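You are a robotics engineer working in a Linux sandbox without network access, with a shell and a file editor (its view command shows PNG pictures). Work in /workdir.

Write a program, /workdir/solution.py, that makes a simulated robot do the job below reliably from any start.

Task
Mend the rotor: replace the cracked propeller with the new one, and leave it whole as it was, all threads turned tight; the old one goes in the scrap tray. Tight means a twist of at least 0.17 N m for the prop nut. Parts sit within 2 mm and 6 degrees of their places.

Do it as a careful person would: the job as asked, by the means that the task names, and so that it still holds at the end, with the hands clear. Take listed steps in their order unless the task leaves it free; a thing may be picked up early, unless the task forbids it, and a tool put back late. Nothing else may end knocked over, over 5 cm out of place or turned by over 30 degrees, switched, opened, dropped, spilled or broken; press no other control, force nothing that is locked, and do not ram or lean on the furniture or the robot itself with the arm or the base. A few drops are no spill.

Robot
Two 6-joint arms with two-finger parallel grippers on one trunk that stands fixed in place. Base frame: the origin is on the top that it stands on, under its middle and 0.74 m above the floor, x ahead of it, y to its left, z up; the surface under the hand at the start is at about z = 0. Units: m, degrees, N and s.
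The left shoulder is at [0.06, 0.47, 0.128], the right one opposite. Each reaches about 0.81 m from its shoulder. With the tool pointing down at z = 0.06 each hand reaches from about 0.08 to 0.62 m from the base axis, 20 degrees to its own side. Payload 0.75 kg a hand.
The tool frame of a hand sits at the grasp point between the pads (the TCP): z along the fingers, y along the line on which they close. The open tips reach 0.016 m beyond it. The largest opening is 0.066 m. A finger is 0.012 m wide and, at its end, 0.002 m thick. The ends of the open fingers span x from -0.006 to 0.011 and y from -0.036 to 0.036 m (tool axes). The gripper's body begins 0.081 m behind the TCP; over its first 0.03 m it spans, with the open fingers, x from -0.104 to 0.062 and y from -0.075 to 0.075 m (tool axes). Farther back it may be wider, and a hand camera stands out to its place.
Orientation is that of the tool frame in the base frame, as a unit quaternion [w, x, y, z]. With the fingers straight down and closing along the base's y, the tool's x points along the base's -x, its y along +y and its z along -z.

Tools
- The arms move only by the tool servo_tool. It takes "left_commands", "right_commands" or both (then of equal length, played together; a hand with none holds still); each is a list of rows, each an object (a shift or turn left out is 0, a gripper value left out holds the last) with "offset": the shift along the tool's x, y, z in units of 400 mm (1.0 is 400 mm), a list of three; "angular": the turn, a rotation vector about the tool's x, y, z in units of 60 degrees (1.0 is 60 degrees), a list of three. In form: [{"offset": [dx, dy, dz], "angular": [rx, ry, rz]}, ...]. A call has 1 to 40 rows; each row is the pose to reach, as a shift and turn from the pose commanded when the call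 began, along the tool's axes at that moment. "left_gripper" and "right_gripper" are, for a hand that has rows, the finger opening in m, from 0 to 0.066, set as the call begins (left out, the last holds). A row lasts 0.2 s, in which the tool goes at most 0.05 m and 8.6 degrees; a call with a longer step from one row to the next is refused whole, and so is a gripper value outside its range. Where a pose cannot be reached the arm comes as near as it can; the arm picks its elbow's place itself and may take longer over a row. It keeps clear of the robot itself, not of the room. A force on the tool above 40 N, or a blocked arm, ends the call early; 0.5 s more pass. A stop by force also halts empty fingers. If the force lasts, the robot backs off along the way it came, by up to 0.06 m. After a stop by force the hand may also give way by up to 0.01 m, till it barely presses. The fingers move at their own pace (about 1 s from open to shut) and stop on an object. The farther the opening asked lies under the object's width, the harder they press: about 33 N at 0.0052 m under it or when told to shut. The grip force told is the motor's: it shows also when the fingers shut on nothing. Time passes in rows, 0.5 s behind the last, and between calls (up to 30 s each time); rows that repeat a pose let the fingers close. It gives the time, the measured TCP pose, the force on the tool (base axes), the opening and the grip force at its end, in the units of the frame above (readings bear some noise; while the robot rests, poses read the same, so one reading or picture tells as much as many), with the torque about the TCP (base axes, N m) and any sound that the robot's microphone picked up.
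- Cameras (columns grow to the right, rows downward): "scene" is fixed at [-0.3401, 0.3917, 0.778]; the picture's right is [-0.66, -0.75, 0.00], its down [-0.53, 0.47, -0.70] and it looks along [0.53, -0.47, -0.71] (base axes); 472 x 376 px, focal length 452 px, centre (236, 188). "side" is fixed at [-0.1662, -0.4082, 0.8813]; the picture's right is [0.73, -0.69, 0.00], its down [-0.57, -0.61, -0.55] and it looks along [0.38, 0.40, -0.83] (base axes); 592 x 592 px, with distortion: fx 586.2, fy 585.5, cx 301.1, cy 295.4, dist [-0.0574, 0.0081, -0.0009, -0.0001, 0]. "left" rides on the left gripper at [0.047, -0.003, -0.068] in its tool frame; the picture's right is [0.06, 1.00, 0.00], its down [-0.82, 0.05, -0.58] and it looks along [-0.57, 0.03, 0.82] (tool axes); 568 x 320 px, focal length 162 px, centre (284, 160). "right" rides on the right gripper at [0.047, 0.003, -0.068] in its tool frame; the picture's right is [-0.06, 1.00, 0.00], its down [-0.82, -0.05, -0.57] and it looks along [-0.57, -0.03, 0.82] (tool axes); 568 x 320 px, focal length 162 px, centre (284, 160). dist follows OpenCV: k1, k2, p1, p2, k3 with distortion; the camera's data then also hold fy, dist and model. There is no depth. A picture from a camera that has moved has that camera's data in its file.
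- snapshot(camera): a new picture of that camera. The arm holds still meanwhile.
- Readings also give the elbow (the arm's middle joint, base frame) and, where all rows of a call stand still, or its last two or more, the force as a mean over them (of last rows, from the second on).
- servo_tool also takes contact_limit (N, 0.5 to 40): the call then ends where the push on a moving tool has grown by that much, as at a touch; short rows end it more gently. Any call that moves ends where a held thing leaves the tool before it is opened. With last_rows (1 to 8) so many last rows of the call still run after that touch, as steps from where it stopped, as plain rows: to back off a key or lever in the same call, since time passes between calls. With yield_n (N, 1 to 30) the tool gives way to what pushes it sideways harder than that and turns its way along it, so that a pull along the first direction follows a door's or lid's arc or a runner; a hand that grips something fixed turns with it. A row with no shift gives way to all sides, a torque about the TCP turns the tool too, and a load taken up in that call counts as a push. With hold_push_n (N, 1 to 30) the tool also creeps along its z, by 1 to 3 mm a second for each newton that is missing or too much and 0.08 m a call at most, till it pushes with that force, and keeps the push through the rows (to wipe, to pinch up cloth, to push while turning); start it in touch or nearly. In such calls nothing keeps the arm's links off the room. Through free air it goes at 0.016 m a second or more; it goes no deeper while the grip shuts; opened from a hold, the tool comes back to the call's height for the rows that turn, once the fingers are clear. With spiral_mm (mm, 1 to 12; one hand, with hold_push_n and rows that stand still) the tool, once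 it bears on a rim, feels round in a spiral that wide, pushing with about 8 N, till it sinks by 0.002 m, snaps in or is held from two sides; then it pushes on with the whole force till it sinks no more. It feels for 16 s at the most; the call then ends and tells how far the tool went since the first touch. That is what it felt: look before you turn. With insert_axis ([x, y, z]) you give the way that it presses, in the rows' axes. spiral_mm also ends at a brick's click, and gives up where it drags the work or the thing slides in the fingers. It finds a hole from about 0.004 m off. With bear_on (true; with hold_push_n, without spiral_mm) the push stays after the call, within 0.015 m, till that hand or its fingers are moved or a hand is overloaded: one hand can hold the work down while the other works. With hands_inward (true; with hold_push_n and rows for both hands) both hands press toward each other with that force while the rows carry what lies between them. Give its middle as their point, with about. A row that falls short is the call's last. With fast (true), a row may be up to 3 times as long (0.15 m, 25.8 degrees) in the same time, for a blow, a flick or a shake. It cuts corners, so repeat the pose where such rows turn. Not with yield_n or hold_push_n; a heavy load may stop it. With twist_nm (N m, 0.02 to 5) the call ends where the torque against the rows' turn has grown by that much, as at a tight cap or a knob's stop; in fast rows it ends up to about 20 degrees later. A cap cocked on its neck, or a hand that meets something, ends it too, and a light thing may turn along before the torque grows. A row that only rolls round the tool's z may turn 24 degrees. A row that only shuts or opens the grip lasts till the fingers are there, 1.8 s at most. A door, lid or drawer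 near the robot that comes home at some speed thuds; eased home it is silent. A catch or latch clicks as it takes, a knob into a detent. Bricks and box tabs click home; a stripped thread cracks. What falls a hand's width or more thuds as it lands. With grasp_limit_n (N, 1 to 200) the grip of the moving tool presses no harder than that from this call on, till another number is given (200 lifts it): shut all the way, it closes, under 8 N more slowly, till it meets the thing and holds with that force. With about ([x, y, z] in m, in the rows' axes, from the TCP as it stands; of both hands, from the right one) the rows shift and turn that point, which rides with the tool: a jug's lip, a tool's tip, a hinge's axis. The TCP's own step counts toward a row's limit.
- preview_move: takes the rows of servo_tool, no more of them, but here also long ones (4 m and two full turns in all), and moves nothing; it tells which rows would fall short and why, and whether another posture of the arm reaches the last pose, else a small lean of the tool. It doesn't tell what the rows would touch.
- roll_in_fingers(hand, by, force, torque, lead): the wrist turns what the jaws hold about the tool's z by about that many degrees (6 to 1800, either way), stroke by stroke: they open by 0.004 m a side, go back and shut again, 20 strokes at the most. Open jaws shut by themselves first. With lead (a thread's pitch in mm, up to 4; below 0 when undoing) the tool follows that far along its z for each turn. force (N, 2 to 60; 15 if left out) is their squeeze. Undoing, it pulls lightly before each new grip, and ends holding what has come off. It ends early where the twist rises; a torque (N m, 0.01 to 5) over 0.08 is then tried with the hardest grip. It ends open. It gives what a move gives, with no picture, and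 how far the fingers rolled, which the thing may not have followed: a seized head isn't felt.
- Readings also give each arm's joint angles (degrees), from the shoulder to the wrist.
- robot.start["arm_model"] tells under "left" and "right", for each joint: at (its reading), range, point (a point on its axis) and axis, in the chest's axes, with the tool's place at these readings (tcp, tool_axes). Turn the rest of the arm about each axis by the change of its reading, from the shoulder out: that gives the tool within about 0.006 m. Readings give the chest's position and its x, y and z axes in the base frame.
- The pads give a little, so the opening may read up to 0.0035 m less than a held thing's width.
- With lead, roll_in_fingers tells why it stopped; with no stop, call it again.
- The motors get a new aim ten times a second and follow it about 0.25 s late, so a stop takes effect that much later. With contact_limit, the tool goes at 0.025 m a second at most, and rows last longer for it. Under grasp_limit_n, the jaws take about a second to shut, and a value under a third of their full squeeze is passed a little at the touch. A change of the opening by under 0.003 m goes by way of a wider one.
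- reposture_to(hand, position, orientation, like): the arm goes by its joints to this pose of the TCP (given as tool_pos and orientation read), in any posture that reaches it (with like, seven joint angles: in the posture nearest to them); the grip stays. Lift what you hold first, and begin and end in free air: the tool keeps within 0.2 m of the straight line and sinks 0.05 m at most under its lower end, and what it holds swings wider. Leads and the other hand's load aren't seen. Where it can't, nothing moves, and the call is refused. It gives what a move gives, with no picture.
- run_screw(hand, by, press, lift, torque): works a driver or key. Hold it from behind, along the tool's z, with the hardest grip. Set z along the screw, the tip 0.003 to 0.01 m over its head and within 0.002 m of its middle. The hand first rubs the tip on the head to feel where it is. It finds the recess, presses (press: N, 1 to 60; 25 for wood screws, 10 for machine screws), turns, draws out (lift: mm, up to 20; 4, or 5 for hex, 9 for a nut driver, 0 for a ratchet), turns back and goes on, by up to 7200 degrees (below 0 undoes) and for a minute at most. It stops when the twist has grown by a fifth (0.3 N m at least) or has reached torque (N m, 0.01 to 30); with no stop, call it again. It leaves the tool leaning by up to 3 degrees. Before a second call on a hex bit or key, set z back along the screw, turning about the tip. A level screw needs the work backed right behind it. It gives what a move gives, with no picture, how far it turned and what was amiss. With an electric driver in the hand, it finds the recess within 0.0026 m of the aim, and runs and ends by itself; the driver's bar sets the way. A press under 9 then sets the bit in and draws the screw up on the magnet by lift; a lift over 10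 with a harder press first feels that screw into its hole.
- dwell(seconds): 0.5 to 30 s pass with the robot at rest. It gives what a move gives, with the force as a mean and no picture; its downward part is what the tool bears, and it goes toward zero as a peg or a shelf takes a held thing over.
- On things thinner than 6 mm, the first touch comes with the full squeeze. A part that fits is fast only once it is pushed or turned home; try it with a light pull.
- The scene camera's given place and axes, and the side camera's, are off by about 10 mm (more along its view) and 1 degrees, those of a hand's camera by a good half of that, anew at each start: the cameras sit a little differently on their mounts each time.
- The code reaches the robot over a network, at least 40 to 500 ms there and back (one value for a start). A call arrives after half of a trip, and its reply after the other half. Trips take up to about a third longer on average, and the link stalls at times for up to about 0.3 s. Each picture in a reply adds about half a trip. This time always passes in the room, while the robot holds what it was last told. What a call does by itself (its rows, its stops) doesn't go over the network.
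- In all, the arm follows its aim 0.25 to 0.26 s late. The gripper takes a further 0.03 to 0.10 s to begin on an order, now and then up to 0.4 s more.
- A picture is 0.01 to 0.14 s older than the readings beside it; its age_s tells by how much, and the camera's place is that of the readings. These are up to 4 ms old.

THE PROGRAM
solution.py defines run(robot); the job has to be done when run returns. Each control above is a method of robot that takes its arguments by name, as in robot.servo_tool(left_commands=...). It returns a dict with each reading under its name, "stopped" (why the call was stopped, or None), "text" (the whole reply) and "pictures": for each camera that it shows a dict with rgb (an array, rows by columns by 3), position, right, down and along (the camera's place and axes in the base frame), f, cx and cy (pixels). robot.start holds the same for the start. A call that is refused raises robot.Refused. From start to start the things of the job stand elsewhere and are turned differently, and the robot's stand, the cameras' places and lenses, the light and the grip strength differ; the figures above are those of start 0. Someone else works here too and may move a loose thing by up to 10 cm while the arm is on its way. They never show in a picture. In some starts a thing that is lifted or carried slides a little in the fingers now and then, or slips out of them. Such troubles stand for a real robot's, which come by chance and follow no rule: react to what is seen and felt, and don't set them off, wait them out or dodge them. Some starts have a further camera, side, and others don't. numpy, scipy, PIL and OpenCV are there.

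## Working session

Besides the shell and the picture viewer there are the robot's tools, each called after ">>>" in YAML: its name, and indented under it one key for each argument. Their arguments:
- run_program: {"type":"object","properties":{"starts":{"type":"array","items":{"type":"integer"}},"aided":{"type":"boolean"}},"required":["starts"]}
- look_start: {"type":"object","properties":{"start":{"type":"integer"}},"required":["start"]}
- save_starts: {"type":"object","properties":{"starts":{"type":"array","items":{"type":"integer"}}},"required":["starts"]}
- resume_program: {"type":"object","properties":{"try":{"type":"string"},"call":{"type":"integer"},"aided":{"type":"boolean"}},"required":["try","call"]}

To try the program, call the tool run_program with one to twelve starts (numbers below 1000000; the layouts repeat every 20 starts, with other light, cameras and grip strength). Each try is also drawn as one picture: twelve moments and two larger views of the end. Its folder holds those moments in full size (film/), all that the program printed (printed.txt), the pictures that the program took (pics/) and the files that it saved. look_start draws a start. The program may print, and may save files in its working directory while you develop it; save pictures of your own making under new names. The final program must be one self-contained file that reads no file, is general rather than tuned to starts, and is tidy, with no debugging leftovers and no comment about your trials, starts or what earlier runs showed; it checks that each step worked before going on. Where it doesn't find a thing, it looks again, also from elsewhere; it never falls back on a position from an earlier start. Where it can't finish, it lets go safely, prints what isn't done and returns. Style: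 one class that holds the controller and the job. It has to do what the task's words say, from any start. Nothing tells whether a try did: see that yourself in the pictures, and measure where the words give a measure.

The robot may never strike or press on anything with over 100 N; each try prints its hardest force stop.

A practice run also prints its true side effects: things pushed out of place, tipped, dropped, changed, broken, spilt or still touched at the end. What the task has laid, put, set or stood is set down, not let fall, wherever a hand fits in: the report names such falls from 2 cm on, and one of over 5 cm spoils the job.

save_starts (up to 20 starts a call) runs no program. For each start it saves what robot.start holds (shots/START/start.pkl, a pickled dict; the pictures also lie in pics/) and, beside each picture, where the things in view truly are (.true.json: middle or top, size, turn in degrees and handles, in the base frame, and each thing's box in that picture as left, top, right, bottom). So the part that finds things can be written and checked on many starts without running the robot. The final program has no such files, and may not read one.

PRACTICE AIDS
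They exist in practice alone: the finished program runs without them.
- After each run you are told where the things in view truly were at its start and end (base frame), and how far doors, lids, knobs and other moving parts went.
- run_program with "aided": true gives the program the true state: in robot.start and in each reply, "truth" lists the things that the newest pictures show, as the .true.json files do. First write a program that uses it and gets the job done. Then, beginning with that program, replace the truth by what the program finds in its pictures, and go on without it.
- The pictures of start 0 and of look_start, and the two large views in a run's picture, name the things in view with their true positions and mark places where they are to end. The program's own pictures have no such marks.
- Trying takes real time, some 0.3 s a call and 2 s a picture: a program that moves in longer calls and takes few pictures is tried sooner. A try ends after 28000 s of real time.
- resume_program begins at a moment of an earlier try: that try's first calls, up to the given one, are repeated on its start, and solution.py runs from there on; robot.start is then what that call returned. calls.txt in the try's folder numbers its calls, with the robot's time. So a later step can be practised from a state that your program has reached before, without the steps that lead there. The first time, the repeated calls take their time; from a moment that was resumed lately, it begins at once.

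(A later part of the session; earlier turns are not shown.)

```bash
cd /workdir && sed -n 420,760p solution.py
```

```text
    def rise(self, hand, height, across, along, stride=9.0):
        """Go straight up from rest; first take up the shoulder's friction, which would drag the hand inward."""
        target = pose(z=height) @ self.tool(hand)
        hinge = pose(*self.shoulder[hand], rz=self.azimuth(hand, target))
        self.move(hand, hinge @ pose(ry=-1.8) @ inverse(hinge) @ self.aim(hand))
        self.settle(hand, target, across, along, stride)

    def press(self, hand, force, seconds, turns=(0.0,), **options):
        """Creep straight down until the tool pushes with a force, swinging through turns about the vertical."""
        axis = self.command[hand][:3, :3].T @ (0, 0, -1)
        angles = np.interp(np.linspace(0, 1, int(5 * seconds)), np.linspace(0, 1, len(turns)), turns)
        steps = [np.r_[0, 0, 0, angle * axis] for angle in angles]
        self.send(hand, steps, hold_push_n=force, insert_axis=axis.tolist(), **options)

    def grip(self, hand, opening, **options):
        return self.send(hand, [np.zeros(6)], opening, **options)

    def roll(self, hand, angle, advance=0.0, rate=20.0, **options):
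        """Turn about the tool's axis while advancing along it."""
        count = int(np.ceil(abs(angle) / rate + 1e-6))
        return self.send(hand, np.linspace(0, 1, count + 1)[1:, None] * (0, 0, advance, 0, 0, angle), **options)

    def vantage(self, hand, place, distance, turn=0.0):
        """A pose that points the fingers at a place from a distance, leaning as far as the reach demands."""
        yaw = self.azimuth(hand, place)
        poses = [pose(*place[:3, 3], rz=yaw) @ pose(ry=-lean) @ down(0, 0, distance, turn) for lean in range(0, 46, 3)]
        return next((p for p in poses if self.reaches(hand, p)), poses[-1])

    def clear(self, hand, tool, margin=8.0):
        """Whether the hand has room at a pose."""
        blades = [BLADES] * ('on' in (self.old.state, self.new.state))
        points = np.r_[transform(self.stand[hand], np.concatenate([self.obstacles] + blades)),
                       transform(self.tray, TRAY_RIM)]
        x, y, z = transform(inverse(tool), points).T
        low, high, half = (np.interp(z, HAND[:, 0], HAND[:, k]) for k in (1, 2, 3))
        corners = np.concatenate([box(s[1:3], (-s[3], s[3]), s[:1]) for s in HAND[:-2]])
        return (np.max([low - x, x - high, abs(y) - half, z - TIP], 0).min() > margin
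                and transform(inverse(self.stand[hand]) @ tool, corners)[:, 2].min() > 4)

    def use(self, hand):
        """Give one hand, or none, the middle of the table; the other draws back."""
        if self.busy not in (None, hand):
            self.travel(self.busy, down(250, SIDE[self.busy] * 400, 290, -SIDE[self.busy] * 45), OPEN)
        self.busy = hand

    # ------------------------------------------------------------------ seeing

    @staticmethod
    def camera_pose(picture):
        axes = np.c_[picture['right'], picture['down'], picture['along']]
        return pose(*1000 * np.array(picture['position']), *Rotation.from_matrix(axes).as_rotvec(degrees=True))

    def look(self, hand, held=None):
        """A new picture from a hand, with its camera's pose and a mask of its fingers and what they hold."""
        picture = self.robot.snapshot(camera=hand)['pictures'][hand]
        view = SimpleNamespace(image=picture['rgb'].astype(np.float32), focal=picture['f'], hand=hand,
                               centre=np.array([picture['cx'], picture['cy']]) - 0.5, tool=self.tool(hand))
        view.camera = view.tool @ self.mount[hand]
        view.clear = np.zeros(view.image.shape[:2], np.uint8)
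        hiding = fingers(FINGER, self.opening(hand)) + (moved(held.bodies, held.grip, False) if held else [])
        view.mask = outline(view, view.tool, hiding, view.clear).mask
        return view

    def calibrate(self, hand):
        """Find where the camera really sits on the hand from the fingers' outline, with their shading evened out."""
        nominal, found = self.mount[hand], []
        for (x, y, yaw), opening in product(LOOKOUTS[:3], (OPEN, 40.0, 54.0, 28.0)):
            self.move(hand, down(x, SIDE[hand] * y, 300, SIDE[hand] * yaw))
            self.grip(hand, opening)
            view = self.look(hand)
            view.image = np.maximum(view.image, 1.3 * np.median(view.image[view.mask > 0], 0)).astype(np.float32)
            shape = fingers(FINGER_TIP, opening, DARK, 0)
            start = search(view, view.tool, shape, view.clear, dict(x=(14, 1), y=(14, 1), z=(27, 1.5)), nominal, 2)[0]
            result = fit(view, start, shape, view.clear, (4, 4, 8, 0.4, 0.4, 0.4), nominal, view.tool)
            shift = vector(inverse(result.place @ nominal) @ view.camera)
            if result.score < 0.45:
                continue
            for other in found:
                if np.linalg.norm(shift[:3] - other[:3]) < 1.5:
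                    self.mount[hand] = nominal @ pose(*(shift + other) / 2)
                    return
            found.append(shift)
        raise RuntimeError(f'the {hand} camera does not show its fingers clearly')

    def overlook(self, hands):
        """Pictures from one lookout after another, each with the place on the table that it shows best."""
        for x, y, yaw in LOOKOUTS:
            for hand in hands:
                self.use(hand)
                place = pose(x, SIDE[hand] * y, rz=SIDE[hand] * yaw)
                self.travel(hand, place @ down(0, 0, 300, 0), OPEN)
                yield self.look(hand), pose(*transform(place, (150, 0, 0)))

    def discover(self, name, hands, spot):
        """Look over the table until spot(view, near, span) is sure of a thing."""
        for view, near in self.overlook(hands):
            result = spot(view, near, 290)
            if result.score > SURE:
                return pose(*result.place[:2, 3], rz=heading(result.place[:3, 0]))
        raise RuntimeError(f'the {name} is nowhere to be seen')

    def stand_model(self):
        """The stand with what is on it now, front to back."""
        bodies = moved(NUT, pose(z=self.nut.seat)) if self.nut.state == 'on' else []
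        top = max([p.seat + p.height for p in (self.washer, self.old, self.new) if p.state == 'on'] + [self.new.seat])
        bodies.append(body(cylinder(4, top, SHAFT_TOP)))
        if self.washer.state == 'on':
            bodies += moved(WASHER[1:], pose(z=self.washer.seat), self.nut.state != 'on')
        for item in (self.old, self.new):
            if item.state == 'on':
                bodies += moved(item.bodies[3:], pose(z=item.seat))
        return bodies + STAND[1:]

    def spot_stand(self, view, near, span):
        bodies, pivot, results = self.stand_model(), pose(z=140), []
        round_parts = (moved(NUT[1:], pose(z=self.nut.seat)) if self.nut.state == 'on' else []) + STAND[1:4]
        for place in search(view, near, round_parts, view.mask, dict(x=(span, 3), y=(span, 3)), blur=2, count=4):
            for yaw in (0, 90):
                start = search(view, place @ pose(rz=yaw), bodies, view.mask, dict(rx=(6, 2), ry=(6, 2), rz=(12, 4)),
                               pivot, 3)[0]
                results.append(fit(view, start, bodies, view.mask, (20, 20, 10, 4, 4, 10), pivot))
        return max(results, key=lambda r: r.score)

    @staticmethod
    def spot_tray(view, near, span):
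        spans = dict(x=(span, 8), y=(span, 8), rz=(12, 6))
        starts = [search(view, near @ pose(rz=yaw), TRAY, view.mask, spans, blur=5)[0] for yaw in range(0, 180, 30)]
        return max((fit(view, s, TRAY, view.mask, (30, 30, 6, 3, 3, 10), reaches=(8, 6, 4, 3, 2)) for s in starts),
                   key=lambda r: r.score)

    def spot_part(self, item, view, near, span):
        view, bodies = legible(view, item.bodies)
        pivot, results = pose(z=item.height), []
        twins = [body(cylinder(40, 0, 30) + other.place[:3, 3]) for other in (self.old, self.new)
                 if item.bladed and other is not item and other.state == 'loose']
        mask = outline(view, np.eye(4), twins, view.mask).mask
        round_parts = [bodies[0], bodies[5 if item.bladed else 1]]
        for place in search(view, near, round_parts, mask, dict(x=(span, 2), y=(span, 2)), blur=1.5, count=6):
            for yaw in range(0, 180, 30) if item.bladed else [0]:
                spans = dict(x=(2, 2), y=(2, 2), rz=(15, 2)) if item.bladed else dict(x=(4, 1), y=(4, 1), z=(12, 4))
                start = search(view, place @ pose(rz=yaw), bodies, mask, spans, pivot, 2)[0]
                results.append(fit(view, start, bodies, mask, (10, 10, 8, 4, 4, 10), pivot, reaches=(3, 2)))
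        return max(results, key=lambda r: r.score)

    def measure_stand(self, hand, height=178.0, turn=0.0):
        """Measure the stand from above and, as it stands upright, the hand's unread tilt."""
        self.use(hand)
        bodies, pivot = self.stand_model(), pose(z=140)
        for higher, swing in ((0, 0), (25, 35), (60, -35)):
            self.travel(hand, self.vantage(hand, self.stand[hand] @ pivot, height + higher - 140, turn + swing), OPEN)
            view = self.look(hand)
            start = search(view, self.stand[hand], bodies, view.mask, dict(x=(8, 1), y=(8, 1), z=(8, 2)), pivot, 2)[0]
            result = fit(view, start, bodies, view.mask, (8, 8, 8, 2, 2, 3), pivot)
            if result.score < 0.7:
                result = max(result, self.spot_stand(view, self.stand[hand], 75), key=lambda r: r.score)
            if result.score > SURE and (result.shares > SURE).sum() > 2:
                break
        else:
            raise RuntimeError('the stand is not where it was seen')
        lean = tilt(result.place[:3, 2])
        self.level[hand] = self.level[hand] - pose(rz=-self.azimuth(hand, view.tool))[:3, :3] @ lean
        upright = turned(view.tool, -lean) @ inverse(view.tool)
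        self.stand[hand], view.camera = upright @ result.place, upright @ view.camera
        return view

    def inspect(self, hand, item):
        """Look whether a part is on the shaft, and note its place there; return its height, if so."""
        pivot, span = pose(z=item.height), (SHAFT_TOP - item.seat) / 2
        spans = dict(z=(span + 1, 0.5), rz=(90, 2)) if item.bladed else dict(z=(span + 1, 0.5))
        for height, turn in ((178, 0), (190, 30)):
            view, bodies = legible(self.measure_stand(hand, height, turn), item.bodies[1:])
            mask = outline(view, self.stand[hand], [body(cylinder(4, SHAFT_TOP - 8, SHAFT_TOP))], view.mask).mask
            start = search(view, self.stand[hand] @ pose(z=item.seat + span), bodies, mask, spans, pivot, 1.5)[0]
            result = fit(view, start, bodies, mask, (0.2, 0.2, 3, 0.5, 0.5, 3), pivot)
            found = vector(inverse(self.stand[hand]) @ result.place)
            if result.score > (FAINT if item is self.washer else SURE):
                item.state, item.place = 'on', self.stand[hand] @ pose(z=found[2], rz=found[5])
                return found[2]
        item.state = 'loose'
        return None

    def seated(self, hand, item):
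        height = self.inspect(hand, item)
        return height is not None and height < item.seat + 1.7

    def measure_tray(self, view):
        """Note the place of the tray, and in it that of the old propeller; tell whether the picture shows it."""
        result = self.spot_tray(view, pose(*self.tray[:2, 3]), 130)
        if result.score > SURE:
            self.tray = pose(*result.place[:3, 3], rz=heading(result.place[:3, 0]))
        self.old.spot = inverse(self.stand[view.hand]) @ self.tray @ pose(z=4, rz=90)
        return result.score > SURE

    def in_tray(self, hand):
        """Look whether the old propeller lies inside the tray."""
        for _ in range(2):
            self.use(hand)
            turn = wrap(heading(self.tray[:3, 1]) - self.azimuth(hand, self.tray), 180)
            self.travel(hand, self.vantage(hand, self.tray, 200, turn), OPEN)
            view = self.look(hand)
            if self.measure_tray(view):
                result = self.spot_part(self.old, view, self.tray @ pose(z=4), 30)
                tips = transform(inverse(self.tray) @ result.place, BLADE_TIPS)
                return result.score > SURE and (abs(tips) < (162, 52, 28)).all()
            self.tray = self.discover('scrap tray', HANDS, self.spot_tray)
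        return False

    def measure_part(self, hand, item, span):
        """Refine the place of a loose part near the fingers."""
        view, bodies = legible(self.look(hand), item.bodies)
        pivot, spans = pose(z=item.height), dict(x=(span, 1), y=(span, 1), z=(span, 2))
        start = search(view, item.place, bodies[:6], view.mask, spans, pivot, 1.5)[0]
        if item.bladed:
            start = search(view, start, bodies, view.mask, dict(rx=(6, 2), ry=(24, 4), rz=(6, 1)), pivot, 1.5)[0]
        sigma = (10, 10, 10, 3, 8, 5) if item.bladed else (10, 10, 10, 0.5, 0.5, 1)
        result = fit(view, start, bodies, view.mask, sigma, pivot)
        if result.score < 0.5:
            raise RuntimeError(f'the {item.name} has moved')
        item.place = result.place

    def measure_grip(self, hand, item):
        """See how a part sits in the fingers; anything may show through its bore."""
        pivot, bore = pose(z=item.height / 2), item.bodies[0]
        view, bodies = legible(self.look(hand), [body(bore.corners, ANY, bore.margin, bore.weight)] + item.bodies[1:])
        expected = view.tool @ item.grip
        result = fit(view, expected, bodies, view.mask, (1, 3, 3, 4, 2, 2), pivot)
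        skewed, swung = dict(y=(6, 1), z=(3, 1), rz=(24, 1)), dict(y=(9, 1), z=(11, 1), rx=(40, 2))
        for spans in (skewed, swung) if item.bladed else (swung,):
            if result.score > 0.8:
                break
            start = search(view, expected, bodies, view.mask, spans, pivot, 1.5)[0]
            slid = fit(view, start, bodies, view.mask, (1, 5, 5, 8, 2, 2), pivot)
            swing = abs(vector(inverse(expected) @ slid.place)[3])
            if slid.score > result.score + max(0.05, swing / 130):
                result = slid
        if result.score > FAINT:
            item.grip = inverse(view.tool) @ result.place

    def map_table(self, views):
        """Note what the hands must keep clear of, and choose bare table near the stand for the nut and the washer."""
        xs, ys = np.mgrid[-240:301:6, -420:421:6]
        ground, distance = np.stack([xs, ys, 0 * xs], -1), np.hypot(xs, ys)
        pixels = [project(v, transform(inverse(v.camera) @ self.stand[v.hand], ground)) for v in views]
        colours = np.array([sample(log_colours(v, v.mask, 0.8), p) for v, p in zip(views, pixels)])
        colours -= np.nanmedian(colours[:, distance < 200], 1)[:, None, None]
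        oddness = np.linalg.norm(colours - 0.75 * colours.mean(3, keepdims=True), axis=3)
        clutter = np.nan_to_num(oddness, nan=1).min(0)
        leaflet = ground[(np.fmin.reduce(colours @ BLUE) > 0.08) & (np.fmin.reduce(colours @ DARK) < 0.15) & (xs > 110)]

        hand, to_stand = self.fitter, inverse(self.stand[self.fitter])
        self.obstacles = np.concatenate(
            [cylinder(28, *range(10, 115, 13)), cylinder(15, 125, 140, 153), box((45, 62), (-16, 0, 16), (30, 55, 85)),
             transform(to_stand, np.r_[cylinder(50, 10, 30, 50), cylinder(30, *range(70, 400, 25))])]
            + [leaflet[::2] + (0.6 * z, 0, z) for z in range(20, 261, 30)])

        clutter = cv2.dilate(clutter, cv2.getStructuringElement(cv2.MORPH_ELLIPSE, (15, 15)))
        cost = distance + 4000 * np.maximum(clutter - 0.05, 0)
        waiting = [self.washer, self.nut]
        for index in np.argsort(cost, axis=None):
            spot = pose(*ground.reshape(-1, 3)[index])
            if self.washer.spot is not None and np.linalg.norm(spot[:2, 3] - self.washer.spot[:2, 3]) < 58:
                continue
            tool = self.stand[hand] @ spot @ down(0, 0, TIP, -90 * SIDE[hand])
            if self.reaches(hand, pose(z=HOVER) @ tool) and all(self.clear(hand, pose(x=d) @ tool) for d in (-8, 8)):
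                waiting.pop(0).spot = spot
                if not waiting:
                    return
        raise RuntimeError('there is no bare table to put the nut and the washer on')

    def find(self, hand, item):
        """Find a loose part from close by: where it was last, else anywhere. Return the hand that stands over it."""
        def close_look(finder, place):
            self.use(finder)
            self.travel(finder, self.vantage(finder, place, 200), OPEN)
            view = self.look(finder)
            result = self.spot_part(item, view, pose(*place[:2, 3]), 140)
            if result.score > SURE:
                item.place = result.place if item.bladed else pose(*result.place[:3, 3])
            return result.score > SURE

        if close_look(hand, item.place):
            return hand
        for view, near in self.overlook(sorted(HANDS, key=lambda h: h != hand)):
            result = self.spot_part(item, view, near, 290)
            place = pose(*result.place[:2, 3])
            finder = hand if self.reaches(hand, place @ down(0, 0, 100, 0)) else self.nearer(place)
            room = self.clear(finder, self.vantage(finder, place, 200))
            if result.score > 0.45 and room and close_look(finder, place):
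                return finder
        raise RuntimeError(f'the {item.name} is nowhere to be seen')

    # ------------------------------------------------------------------ handling

    def facing(self, hand, item, place, turn=0.0):
        """The same place of a part, spun as far as its symmetry allows to suit the wrist."""
        angle = wrap(self.azimuth(hand, place) + turn - heading(place[:3, 1]))
        return place @ pose(rz=180 * round(angle / 180) if item.bladed else angle)

    def best_grip(self, hand, item):
        """The pose of a part in the fingers, which lean as far as it takes to bring it over the shaft."""
        over = self.facing(hand, item, self.stand[hand] @ pose(z=HOVER))
        for lean in range(0, 22 if item.bladed else 1, 3):
            hold = pose(z=item.height / 2, rz=90) @ pose(ry=180 - lean) @ pose(-item.offset, 0, item.height / 2 - TIP)
            if self.reaches(hand, over @ hold):
                break
        return inverse(hold)

    def approach(self, hand, item, place):
        """The clear tool pose in reach that comes nearest to holding a part at a place, and that place spun to suit."""
        middle, options = pose(z=item.height / 2), []
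        pitches = {pitch: middle @ pose(rx=pitch) @ inverse(item.grip @ middle) for pitch in range(-150, 151, 5)}
        for spin in range(0, 360, 180 if item.bladed else 15):
            spun = place @ pose(rz=spin)
            for pitch, hold in pitches.items():
                tool = spun @ hold
                wrist = abs(wrap(heading(-tool[:3, 0]) - self.azimuth(hand, tool)))
                if tool[2, 2] < -0.75 and wrist < 160:
                    options.append((abs(pitch) + 0.03 * wrist + 30 * abs(tool[2, 1]), tool, spun))
        for margin, (_, tool, spun) in product((8, 1, -6), sorted(options, key=lambda o: o[0])):
            way = [tool @ pose(z=-back) for back in (0, 40, 80)]
            if all(self.reaches(hand, p) and self.clear(hand, p, margin) for p in way + [pose(z=60) @ way[-1]]):
                return tool, spun
        raise RuntimeError(f'the {hand} hand has no room for the {item.name}')

    def holds(self, hand, item):
        """Whether a part is still between the shut fingers; a grip that goes slack for a moment has not lost it."""
        return self.opening(hand) > 0.7 * item.width

    @staticmethod
    def depth(item):
        """How far the fingertips reach down the side of a held part."""
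        return item.height - transform(inverse(item.grip), (4, 0, TIP))[2]

    def over_shaft(self, hand, item):
        """The foot of the stand, spun so that the hand can bring a part over it in its present grip; or None."""
        options = []
        for spin in range(0, 360, 180 if item.bladed else 15):
            place = self.stand[hand] @ pose(rz=spin)
            tool = place @ pose(z=HOVER) @ inverse(item.grip)
            wrist = abs(self.split(hand, tool)[6] - self.azimuth(hand, tool))
```

```bash
cd /workdir && sed -n 760,1100p solution.py
```

```text
            wrist = abs(self.split(hand, tool)[6] - self.azimuth(hand, tool))
            if tool[2, 2] < -0.87 and wrist < 165 and self.reaches(hand, pose(z=-10) @ tool):
                options.append((wrist, place))
        return min(options, key=lambda o: o[0])[1] if options else None

    def carried(self, hand, item):
        return self.tool(hand) @ item.grip

    def on_stand(self, hand, item):
        """The shift and rotation vector of a held part from the foot of the stand."""
        return vector(inverse(self.stand[hand]) @ self.carried(hand, item))

    def on_shaft(self, hand, item):
        x, y, z = self.on_stand(hand, item)[:3]
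        return np.hypot(x, y) < 5 and z < SHAFT_TOP - 4

    def feel_down(self, hand, item, target):
        """Slide the lightly closed fingers down a part on the shaft until they rest on the wider one under it."""
        for above in (5.0, 8.0):
            self.settle(hand, pose(z=above) @ target, 0.9, 1.8)
            self.grip(hand, 0, grasp_limit_n=3)
            if self.opening(hand) < item.width + 0.3:
                self.press(hand, 8, 2)
                return
            self.grip(hand, item.width + 13, grasp_limit_n=200)

    def touch_down(self, hand, axis, target):
        """Lower the open fingers along a loose part's axis until they touch; then take the arm's weight off them."""
        if axis[2] < 0.993:
            self.settle(hand, pose(*17 * axis) @ target, 1.2, 2.5)
        self.settle(hand, pose(*4.5 * axis) @ target, 0.9, 2.2)
        self.press(hand, 2, 2)
        for _ in range(3):
            if self.state[hand + '_wrist_force'][2] > 8:
                self.move(hand, pose(z=2) @ self.aim(hand))

    def seize(self, hand, item, place):
        """Close the fingers, which are open over a part, on it, as deep as what lies under it allows."""
        target = place @ inverse(item.grip)
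        if item.state == 'loose':
            self.touch_down(hand, place[:3, 2], target)
        elif item is self.nut:
            self.settle(hand, pose(z=4.5) @ target, 0.9, 2.2)
        else:
            self.feel_down(hand, item, target)
        if not self.grip(hand, 0, grasp_limit_n=200):
            self.grip(hand, 0)
        if not -3.2 < self.opening(hand) - item.width < 0.0:
            self.withdraw(hand, item, item.state, 25)
            raise RuntimeError(f'the fingers do not close on the {item.name}')
        item.grip, item.state = inverse(self.tool(hand)) @ place, 'held'
        item.grip[1, 3] -= transform(item.grip, (0, 0, item.height / 2))[1]

    def withdraw(self, hand, item, state, height=45.0):
        """Let go of a part and lift the fingers clear of it."""
        if item.state == 'held':
            item.place = self.carried(hand, item)
        item.state = state
        self.grip(hand, item.width + 16)
        self.rise(hand, height, 4, height / 2, 12)

    def lift_off(self, hand, item):
        """Draw a held part up off the shaft; tell whether it came."""
        self.rise(hand, HOVER - self.on_stand(hand, item)[2], 3, 9, 7)
        return self.on_stand(hand, item)[2] > SHAFT_TOP + 6

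    def take_off(self, hand, item):
        """Take a part off the shaft, if it is there."""
        if self.inspect(hand, item) is None:
            return
        item.grip, place = self.best_grip(hand, item), self.facing(hand, item, item.place)
        self.move(hand, pose(z=SHAFT_TOP + 5 - place[2, 3]) @ place @ inverse(item.grip), item.width + 13)
        self.seize(hand, item, place)
        if not self.lift_off(hand, item):
            raise RuntimeError(f'the {item.name} does not come off')
        self.measure_grip(hand, item)

    def carry(self, hand, item, target):
        """Bring a held part over the stand's height to a tool pose; a propeller turns where its blades have room."""
        def aloft(tool):
            return pose(z=max(0.0, (self.stand[hand] @ pose(z=HOVER))[2, 3] - (tool @ item.grip)[2, 3])) @ tool

        way = [aloft(self.aim(hand))]
        if item.bladed:
            room = self.tray[:2, 3] if item is self.old else (200, -240)
            if way[0][0, 3] < 175 and abs(way[0][1, 3]) < 150:
                way.append(pose(175 - way[0][0, 3], SIDE[hand] * 60) @ way[0])
            way += [pose(*room - p[:2, 3], 15) @ p for p in (way[0], aloft(target))]
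        for place in way + [aloft(target), target]:
            if np.abs(vector(inverse(self.aim(hand)) @ place)).max() > 3:
                self.move(hand, place, step=16)
                self.measure_grip(hand, item)

    def set_down(self, hand, item):
        """Set a held part down on its spot."""
        place = self.stand[hand] @ item.spot
        tool = self.approach(hand, item, place)[0]
        if np.abs(vector(inverse(self.tool(hand)) @ tool)).max() > 35:
            self.carry(hand, item, pose(z=45) @ tool)
            tool = self.approach(hand, item, place)[0]
        self.settle(hand, pose(z=24) @ tool, 2.5, 7)
        self.press(hand, 3, 4)
        self.withdraw(hand, item, 'loose')

    def pick_up(self, hand, item):
        """Take a loose part that the hand has just found, and lift it a little."""
        for back, span in ((80, 14), (38, 8)):
            item.grip = self.best_grip(hand, item)
            tool, item.place = self.approach(hand, item, item.place)
            item.grip = inverse(tool) @ item.place
            self.travel(hand, tool @ pose(z=-back))
            self.measure_part(hand, item, span)
        if item.spot is None:
            item.spot = inverse(self.stand[hand]) @ pose(*item.place[:2, 3], 4, rz=heading(item.place[:3, 0]))
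        self.grip(hand, item.width + 13)
        self.seize(hand, item, item.place)
        self.rise(hand, 20, 4, 5)
        if item.bladed:
            tips = transform(self.carried(hand, item), BLADE_TIPS)[:, :2] - self.shoulder[hand][:2]
            tip = min(tips, key=np.linalg.norm)
            self.move(hand, pose(*tip * max(0.0, 135 / np.linalg.norm(tip) - 1)) @ self.aim(hand), step=10)
        if self.tool(hand)[2, 2] > -0.96:
            self.move(hand, self.aim(hand) @ pose(z=-60), step=16)
        self.measure_grip(hand, item)

    def fetch(self, hand, item):
        """Get a loose part into the fingers, straight and deep enough for the shaft."""
        for share in (0.55, 0.4, 0.3, 0.3):
            finder = self.find(hand, item)
            self.pick_up(finder, item)
            if finder == hand and self.depth(item) > share * item.height and self.over_shaft(hand, item) is not None:
                return
            self.set_down(finder, item)
        raise RuntimeError(f'the {item.name} cannot be gripped well')

    def bring_over(self, hand, item):
        """Line a held part up just over the shaft, making up for the arm's sag before the last stretch."""
        def above(height):
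            foot = self.over_shaft(hand, item)
            if foot is None:
                raise RuntimeError(f'the {item.name} has turned in the fingers')
            return foot @ pose(z=height) @ inverse(item.grip)

        side = (self.carried(hand, item) - self.stand[hand])[:2, 3]
        self.carry(hand, item, pose(*side * 45 / max(np.linalg.norm(side), 45)) @ above(HOVER + 10))
        sag = -self.miss(hand, self.aim(hand))[2]
        self.move(hand, above(HOVER + max(0, sag - 6)), step=16)
        self.measure_grip(hand, item)
        self.settle(hand, above(SHAFT_TOP + 6), 0.6, 3.5)
        if np.hypot(*self.on_stand(hand, item)[:2]) > 2:
            raise RuntimeError(f'the {item.name} does not come over the shaft')

    def put_on(self, hand, item, height):
        """Thread a held part on to the shaft until its underside is at a height."""
        self.bring_over(hand, item)
        self.press(hand, 4, 4)
        if self.on_stand(hand, item)[2] > SHAFT_TOP - 4:
            self.press(hand, 8, 2, spiral_mm=3)
        for _ in range(2):
            if height + 2 + max(0, self.depth(item) - item.height) < self.on_stand(hand, item)[2] < SHAFT_TOP - 4:
                self.press(hand, 6, 5, (0, 6, -6, 6, -6, 0))
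        if not self.on_shaft(hand, item):
            raise RuntimeError(f'the {item.name} does not go on to the shaft')

    def take_nut(self, hand, height, turn):
        """Grip the nut on the shaft anew, with the wrist wound to a turn from the middle of its range."""
        nut = self.nut
        nut.grip, nut.state = self.best_grip(hand, nut), 'on'
        self.grip(hand, nut.width + 15)
        place = self.facing(hand, nut, self.stand[hand] @ pose(z=np.clip(height, nut.seat, THREAD_TOP)), turn)
        self.roll(hand, self.split(hand, self.aim(hand))[6] - self.split(hand, place @ inverse(nut.grip))[6])
        self.seize(hand, nut, place)

    def tighten(self, hand):
        """Turn the nut by small steps until it resists with a twist well over the one asked for."""
        twists = [0.0, 0.0]
        for _ in range(45):
            self.roll(hand, 2.5)
            twists.append(self.state[hand + '_torque'][2])
            if min(twists[-3:]) > 0.3:
                break
        return np.convolve(twists, np.ones(3) / 3).max() > 0.25

    # ------------------------------------------------------------------ the job

    def survey(self):
        for hand in HANDS:
            self.calibrate(hand)
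        self.new.place = self.discover(self.new.name, HANDS[::-1], partial(self.spot_part, self.new))
        self.tray = self.discover('scrap tray', HANDS, self.spot_tray)
        self.stand = dict.fromkeys(HANDS, self.discover('stand', HANDS, self.spot_stand))
        self.fitter = 'left' if self.reaches('left', self.stand['left'] @ down(0, 0, 175, 0)) else 'right'
        views = []
        for hand in sorted(HANDS, key=lambda h: h == self.fitter):
            views += [self.measure_stand(hand, height) for height in (270, 205)]
        views.append(self.measure_stand(self.fitter, 270, 70 * SIDE[self.fitter]))
        self.map_table(views)
        self.old.spot = inverse(self.stand['left']) @ self.tray @ pose(z=4, rz=90)

    def remove_nut(self, hand, nut):
        """Unscrew the nut and set it down; one that only rests on the end of the thread is lifted without turning."""
        height = self.inspect(hand, nut) if nut.state == 'on' else None
        if height is None:
            return
        resting = height > THREAD_TOP - 2
        for _ in range(11):
            self.take_nut(hand, height, 0 if resting else -STROKE / 2)
            if not resting:
                self.roll(hand, -STROKE, -THREAD_PITCH * STROKE / 360)
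                height += THREAD_PITCH * STROKE / 360
            if resting or height > THREAD_TOP:
                aim = self.aim(hand)
                if self.lift_off(hand, nut):
                    self.set_down(hand, nut)
                    return
                self.move(hand, aim)
            resting = False
        raise RuntimeError('the prop nut does not come off')

    def remove_washer(self, hand, washer):
        if washer.state == 'on':
            self.take_off(hand, washer)
        if washer.state == 'held':
            self.set_down(hand, washer)

    def scrap_propeller(self, hand, old):
        if old.state == 'on':
            self.take_off(hand, old)
        old.bodies = propeller(ANY)
        if old.state == 'loose':
            if self.in_tray(hand):
                return
            hand = self.find(hand, old)
            self.pick_up(hand, old)
        across = self.facing(hand, old, pose(*self.tray[:2, 3], HOVER + 15, rz=heading(self.tray[:3, 0])))
        self.carry(hand, old, across @ inverse(old.grip))
        self.measure_tray(self.look(hand, old))
        self.set_down(hand, old)
        if not self.in_tray(hand):
            raise RuntimeError('the cracked propeller does not lie in the scrap tray')

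    def fit_part(self, hand, item):
        if item.state == 'on':
            self.take_off(hand, item)
        if item.state == 'loose':
            self.measure_stand(hand)
            self.fetch(hand, item)
        self.put_on(hand, item, item.seat)
        self.withdraw(hand, item, 'on')
        if not self.seated(hand, item):
            raise RuntimeError(f'the {item.name} does not sit on the stand')

    def fit_nut(self, hand, nut):
        if nut.state == 'loose':
            self.measure_stand(hand)
            self.fetch(hand, nut)
            self.put_on(hand, nut, THREAD_TOP)
            height = THREAD_TOP
        else:
            height = self.inspect(hand, nut)
        if height is None:
            raise RuntimeError('the prop nut is not on the shaft')
        for _ in range(9):
            self.take_nut(hand, height, STROKE / 2)
            push = dict(hold_push_n=3) if height > THREAD_TOP - 2 else {}
            free = self.roll(hand, STROKE, THREAD_PITCH * STROKE / 360, 10, twist_nm=0.1, **push)
            height -= THREAD_PITCH * STROKE / 360
            if not free:
                break
        self.withdraw(hand, nut, 'on')
        if not self.seated(hand, nut):
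            if not free:
                self.remove_nut(hand, nut)
            raise RuntimeError('the prop nut does not run down to the washer')
        self.take_nut(hand, nut.seat, 60)
        tight = self.tighten(hand)
        self.withdraw(hand, nut, 'on')
        if not (tight and self.seated(hand, nut)):
            raise RuntimeError('the prop nut does not get tight')

    def recover(self, item):
        """After a mishap, free the hand and find out whether its part is on the shaft."""
        hand = self.busy
        if item.state != 'held':
            self.rise(hand, 30, 8, 15)
        elif self.holds(hand, item) and not self.on_shaft(hand, item):
            self.rise(hand, 20, 8, 10)
            self.set_down(hand, item)
        else:
            self.withdraw(hand, item, 'loose', 30)
            self.inspect(hand, item)

    def persist(self, step, hand, item):
        """Do a step of the job, starting it anew after a mishap."""
        for attempt in range(ATTEMPTS):
            try:
                if attempt:
                    self.recover(item)
                return step(hand, item)
            except RuntimeError:
                if attempt == ATTEMPTS - 1:
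                    raise

    def let_go(self):
        """Set down whatever is still in the fingers: on its spot, or else on what lies under it."""
        for item in self.parts:
            with suppress(RuntimeError, self.robot.Refused):
                if item.state == 'held':
                    self.recover(item)
            with suppress(RuntimeError, self.robot.Refused):
                if item.state == 'held':
                    for _ in range(4):
                        self.press(self.busy, 3, 6)
                    self.withdraw(self.busy, item, 'loose')

    def run(self):
        steps = [('take off the prop nut', self.remove_nut, None, self.nut),
                 ('take off the prop washer', self.remove_washer, None, self.washer),
                 ('put the cracked propeller in the scrap tray', self.scrap_propeller, 'left', self.old),
                 ('fit the new propeller', self.fit_part, 'right', self.new),
                 ('fit the prop washer', self.fit_part, None, self.washer),
                 ('fit and tighten the prop nut', self.fit_nut, None, self.nut)]
        try:
            self.survey()
            while steps:
                _, step, hand, item = steps[0]
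                self.persist(step, hand or self.fitter, item)
                steps.pop(0)
        except (RuntimeError, self.robot.Refused) as error:
            print(f'Stopped, as {error}. Not done: {"; ".join(step[0] for step in steps)}.')
            self.let_go()
        with suppress(RuntimeError, self.robot.Refused):
            self.use(None)


def run(robot):
    RotorRepair(robot).run()
```

>>> run_program:
  starts: [1300,1301,1302,1303,1304,1305,1306,1307,1308,1309]

```text
start 1300: the program ran to its end; ended at 539 s after 383 calls; force stops 0; side effects: none; picture: runs/073_start1300/film.png
truly, at the start (base frame, m): new propeller middle [0.142, -0.246, 0.007], turned -161.0 degrees; prop washer middle [0.2, 0.01, 0.13], turned -90.0 degrees; prop nut middle [0.2, 0.01, 0.144], turned -90.0 degrees; cracked propeller middle [0.2, 0.01, 0.119], turned -90.0 degrees; scrap tray top [0.255, 0.26, 0.004], turned -90.0 degrees; leaflet middle [0.494, -0.093, 0.133], turned -84.0 degrees; scrap tray middle [0.255, 0.26, 0.014], turned -90.0 degrees; peg board middle [0.23, -0.23, 0.008], turned -90.0 degrees
truly, at the end (base frame, m): new propeller middle [0.2, 0.01, 0.119], turned -90.0 degrees; prop washer middle [0.2, 0.01, 0.13], turned 164.0 degrees; prop nut middle [0.2, 0.01, 0.144], turned 137.0 degrees; cracked propeller middle [0.256, 0.26, 0.011], turned -1.0 degrees; scrap tray top [0.255, 0.26, 0.004], turned -90.0 degrees; scrap tray middle [0.255, 0.26, 0.014], turned -90.0 degrees; peg board middle [0.23, -0.23, 0.008], turned -90.0 degrees; leaflet middle [0.494, -0.093, 0.133], turned -84.0 degrees

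start 1301: the program ran to its end; ended at 554 s after 360 calls; force stops 0; side effects: none; picture: runs/073_start1301/film.png
truly, at the start (base frame, m): new propeller middle [0.215, -0.311, 0.012], turned -57.0 degrees; prop washer middle [0.25, 0.01, 0.13], turned -90.0 degrees; prop nut middle [0.25, 0.01, 0.144], turned -90.0 degrees; cracked propeller middle [0.25, 0.01, 0.119], turned -90.0 degrees; scrap tray top [0.305, 0.26, 0.004], turned -90.0 degrees; peg board middle [0.254, -0.269, 0.008], turned -65.0 degrees; leaflet middle [0.516, -0.077, 0.133], turned -93.0 degrees; scrap tray middle [0.305, 0.26, 0.014], turned -90.0 degrees
truly, at the end (base frame, m): new propeller middle [0.25, 0.01, 0.119], turned -90.0 degrees; prop washer middle [0.25, 0.01, 0.13], turned -106.0 degrees; prop nut middle [0.25, 0.01, 0.144], turned 142.0 degrees; cracked propeller middle [0.303, 0.256, 0.011], turned 0.0 degrees; scrap tray top [0.305, 0.26, 0.004], turned -90.0 degrees; peg board middle [0.254, -0.269, 0.008], turned -65.0 degrees; scrap tray middle [0.305, 0.26, 0.014], turned -90.0 degrees

start 1302: the program ran to its end; ended at 525 s after 373 calls; force stops 0; side effects: none; picture: runs/073_start1302/film.png
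truly, at the start (base frame, m): new propeller middle [0.12, -0.27, 0.007], turned 61.0 degrees; prop washer middle [0.3, -0.04, 0.13], turned -90.0 degrees; prop nut middle [0.3, -0.04, 0.144], turned -90.0 degrees; cracked propeller middle [0.3, -0.04, 0.119], turned -90.0 degrees; scrap tray top [0.355, 0.21, 0.004], turned -90.0 degrees; peg board middle [0.192, -0.231, 0.008], turned -66.0 degrees; scrap tray middle [0.355, 0.21, 0.014], turned -90.0 degrees; leaflet middle [0.567, -0.2, 0.133], turned -77.0 degrees
truly, at the end (base frame, m): new propeller middle [0.3, -0.04, 0.119], turned 90.0 degrees; prop washer middle [0.3, -0.04, 0.13], turned -92.0 degrees; prop nut middle [0.3, -0.04, 0.144], turned 143.0 degrees; cracked propeller middle [0.357, 0.216, 0.011], turned -1.0 degrees; scrap tray top [0.355, 0.217, 0.004], turned -90.0 degrees; peg board middle [0.192, -0.231, 0.008], turned -66.0 degrees; scrap tray middle [0.355, 0.217, 0.014], turned -90.0 degrees; leaflet middle [0.567, -0.2, 0.133], turned -77.0 degrees

start 1303: the program ran to its end; ended at 562 s after 372 calls; force stops 0; side effects: none; picture: runs/073_start1303/film.png
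truly, at the start (base frame, m): new propeller middle [0.229, -0.357, 0.013], turned 68.0 degrees; prop washer middle [0.2, 0.01, 0.13], turned -90.0 degrees; prop nut middle [0.2, 0.01, 0.144], turned -90.0 degrees; cracked propeller middle [0.2, 0.01, 0.119], turned -90.0 degrees; scrap tray top [0.255, 0.26, 0.004], turned -90.0 degrees; leaflet middle [0.534, -0.101, 0.133], turned -90.0 degrees; peg board middle [0.173, -0.288, 0.008], turned -82.0 degrees; scrap tray middle [0.255, 0.26, 0.014], turned -90.0 degrees
truly, at the end (base frame, m): new propeller middle [0.2, 0.01, 0.119], turned 90.0 degrees; prop washer middle [0.2, 0.01, 0.13], turned 159.0 degrees; prop nut middle [0.2, 0.01, 0.144], turned 89.0 degrees; cracked propeller middle [0.25, 0.261, 0.011], turned -2.0 degrees; scrap tray top [0.255, 0.267, 0.004], turned -90.0 degrees; scrap tray middle [0.255, 0.267, 0.014], turned -90.0 degrees; peg board middle [0.173, -0.288, 0.008], turned -82.0 degrees

start 1304: the program ran to its end; ended at 521 s after 376 calls; force stops 0; side effects: none; picture: runs/073_start1304/film.png
truly, at the start (base frame, m): new propeller middle [0.253, -0.274, 0.012], turned -136.0 degrees; prop washer middle [0.3, 0.06, 0.13], turned -90.0 degrees; prop nut middle [0.3, 0.06, 0.144], turned -90.0 degrees; cracked propeller middle [0.3, 0.06, 0.119], turned -90.0 degrees; scrap tray top [0.355, 0.31, 0.004], turned -90.0 degrees; peg board middle [0.311, -0.202, 0.008], turned -107.0 degrees; scrap tray middle [0.355, 0.31, 0.014], turned -90.0 degrees; leaflet middle [0.661, 0.139, 0.133], turned -91.0 degrees
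truly, at the end (base frame, m): new propeller middle [0.3, 0.06, 0.119], turned -91.0 degrees; prop washer middle [0.3, 0.06, 0.13], turned -92.0 degrees; prop nut middle [0.3, 0.06, 0.144], turned 139.0 degrees; cracked propeller middle [0.357, 0.308, 0.011], turned -1.0 degrees; scrap tray top [0.355, 0.31, 0.004], turned -90.0 degrees; scrap tray middle [0.355, 0.31, 0.014], turned -90.0 degrees; peg board middle [0.314, -0.204, 0.008], turned -105.0 degrees

start 1305: the program ran to its end; ended at 534 s after 373 calls; force stops 0; side effects: none; picture: runs/073_start1305/film.png
truly, at the start (base frame, m): new propeller middle [0.312, -0.189, 0.007], turned -53.0 degrees; prop washer middle [0.2, -0.04, 0.13], turned -90.0 degrees; prop nut middle [0.2, -0.04, 0.144], turned -90.0 degrees; cracked propeller middle [0.2, -0.04, 0.119], turned -90.0 degrees; scrap tray top [0.255, 0.21, 0.004], turned -90.0 degrees; scrap tray middle [0.255, 0.21, 0.014], turned -90.0 degrees; peg board middle [0.23, -0.28, 0.008], turned -90.0 degrees; leaflet middle [0.523, -0.225, 0.133], turned -90.0 degrees
truly, at the end (base frame, m): new propeller middle [0.2, -0.04, 0.119], turned -89.0 degrees; prop washer middle [0.2, -0.04, 0.13], turned -98.0 degrees; prop nut middle [0.2, -0.04, 0.144], turned 121.0 degrees; cracked propeller middle [0.256, 0.208, 0.011], turned 0.0 degrees; scrap tray top [0.255, 0.21, 0.004], turned -90.0 degrees; peg board middle [0.23, -0.28, 0.008], turned -90.0 degrees; scrap tray middle [0.255, 0.21, 0.014], turned -90.0 degrees; leaflet middle [0.523, -0.225, 0.133], turned -90.0 degrees

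start 1306: the program ran to its end; ended at 512 s after 345 calls; force stops 0; side effects: none; picture: runs/073_start1306/film.png
truly, at the start (base frame, m): new propeller middle [0.228, -0.335, 0.013], turned 33.0 degrees; prop washer middle [0.25, 0.01, 0.13], turned -90.0 degrees; prop nut middle [0.25, 0.01, 0.144], turned -90.0 degrees; cracked propeller middle [0.25, 0.01, 0.119], turned -90.0 degrees; scrap tray top [0.305, 0.26, 0.004], turned -90.0 degrees; peg board middle [0.169, -0.296, 0.008], turned -66.0 degrees; scrap tray middle [0.305, 0.26, 0.014], turned -90.0 degrees; leaflet middle [0.586, -0.087, 0.133], turned -91.0 degrees
truly, at the end (base frame, m): new propeller middle [0.25, 0.01, 0.119], turned 89.0 degrees; prop washer middle [0.25, 0.01, 0.13], turned -104.0 degrees; prop nut middle [0.25, 0.01, 0.144], turned 143.0 degrees; cracked propeller middle [0.305, 0.257, 0.011], turned 0.0 degrees; scrap tray top [0.305, 0.26, 0.004], turned -90.0 degrees; peg board middle [0.173, -0.302, 0.008], turned -67.0 degrees; scrap tray middle [0.305, 0.26, 0.014], turned -90.0 degrees

start 1307: the program ran to its end; ended at 531 s after 400 calls; force stops 0; side effects: none; picture: runs/073_start1307/film.png
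truly, at the start (base frame, m): new propeller middle [0.158, -0.248, 0.013], turned -65.0 degrees; prop washer middle [0.2, -0.04, 0.13], turned -90.0 degrees; prop nut middle [0.2, -0.04, 0.144], turned -90.0 degrees; cracked propeller middle [0.2, -0.04, 0.119], turned -90.0 degrees; scrap tray top [0.255, 0.21, 0.004], turned -90.0 degrees; leaflet middle [0.467, -0.16, 0.133], turned -95.0 degrees; scrap tray middle [0.255, 0.21, 0.014], turned -90.0 degrees; peg board middle [0.148, -0.302, 0.008], turned -106.0 degrees
truly, at the end (base frame, m): new propeller middle [0.2, -0.04, 0.119], turned -90.0 degrees; prop washer middle [0.2, -0.04, 0.13], turned -48.0 degrees; prop nut middle [0.2, -0.04, 0.144], turned 138.0 degrees; cracked propeller middle [0.261, 0.215, 0.011], turned 2.0 degrees; scrap tray top [0.255, 0.217, 0.004], turned -90.0 degrees; peg board middle [0.153, -0.299, 0.008], turned -106.0 degrees; scrap tray middle [0.255, 0.217, 0.014], turned -90.0 degrees; leaflet middle [0.467, -0.16, 0.133], turned -95.0 degrees

start 1308: the program ran to its end; ended at 635 s after 361 calls; force stops 0; side effects: none; picture: runs/073_start1308/film.png
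truly, at the start (base frame, m): new propeller middle [0.228, -0.301, 0.012], turned 91.0 degrees; prop washer middle [0.25, 0.01, 0.13], turned -90.0 degrees; prop nut middle [0.25, 0.01, 0.144], turned -90.0 degrees; cracked propeller middle [0.25, 0.01, 0.119], turned -90.0 degrees; scrap tray top [0.305, 0.26, 0.004], turned -90.0 degrees; peg board middle [0.231, -0.214, 0.008], turned -84.0 degrees; leaflet middle [0.511, -0.127, 0.133], turned -101.0 degrees; scrap tray middle [0.305, 0.26, 0.014], turned -90.0 degrees
truly, at the end (base frame, m): new propeller middle [0.25, 0.01, 0.119], turned 91.0 degrees; prop washer middle [0.25, 0.01, 0.13], turned -87.0 degrees; prop nut middle [0.25, 0.01, 0.144], turned 137.0 degrees; cracked propeller middle [0.307, 0.26, 0.011], turned 1.0 degrees; scrap tray top [0.305, 0.26, 0.004], turned -90.0 degrees; scrap tray middle [0.305, 0.26, 0.014], turned -90.0 degrees; peg board middle [0.238, -0.213, 0.008], turned -84.0 degrees; leaflet middle [0.511, -0.127, 0.133], turned -101.0 degrees

start 1309: the program ran to its end; ended at 504 s after 362 calls; force stops 0; side effects: none; picture: runs/073_start1309/film.png
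truly, at the start (base frame, m): new propeller middle [0.177, -0.235, 0.013], turned 177.0 degrees; prop washer middle [0.2, 0.01, 0.13], turned -90.0 degrees; prop nut middle [0.2, 0.01, 0.144], turned -90.0 degrees; cracked propeller middle [0.2, 0.01, 0.119], turned -90.0 degrees; scrap tray top [0.255, 0.26, 0.004], turned -90.0 degrees; leaflet middle [0.487, -0.137, 0.133], turned -89.0 degrees; peg board middle [0.154, -0.162, 0.008], turned -72.0 degrees; scrap tray middle [0.255, 0.26, 0.014], turned -90.0 degrees
truly, at the end (base frame, m): new propeller middle [0.2, 0.01, 0.119], turned -90.0 degrees; prop washer middle [0.2, 0.01, 0.13], turned -160.0 degrees; prop nut middle [0.2, 0.01, 0.144], turned 135.0 degrees; cracked propeller middle [0.254, 0.26, 0.011], turned -2.0 degrees; scrap tray top [0.255, 0.26, 0.004], turned -90.0 degrees; scrap tray middle [0.255, 0.26, 0.014], turned -90.0 degrees; peg board middle [0.154, -0.168, 0.008], turned -72.0 degrees; leaflet middle [0.487, -0.137, 0.133], turned -89.0 degrees
```

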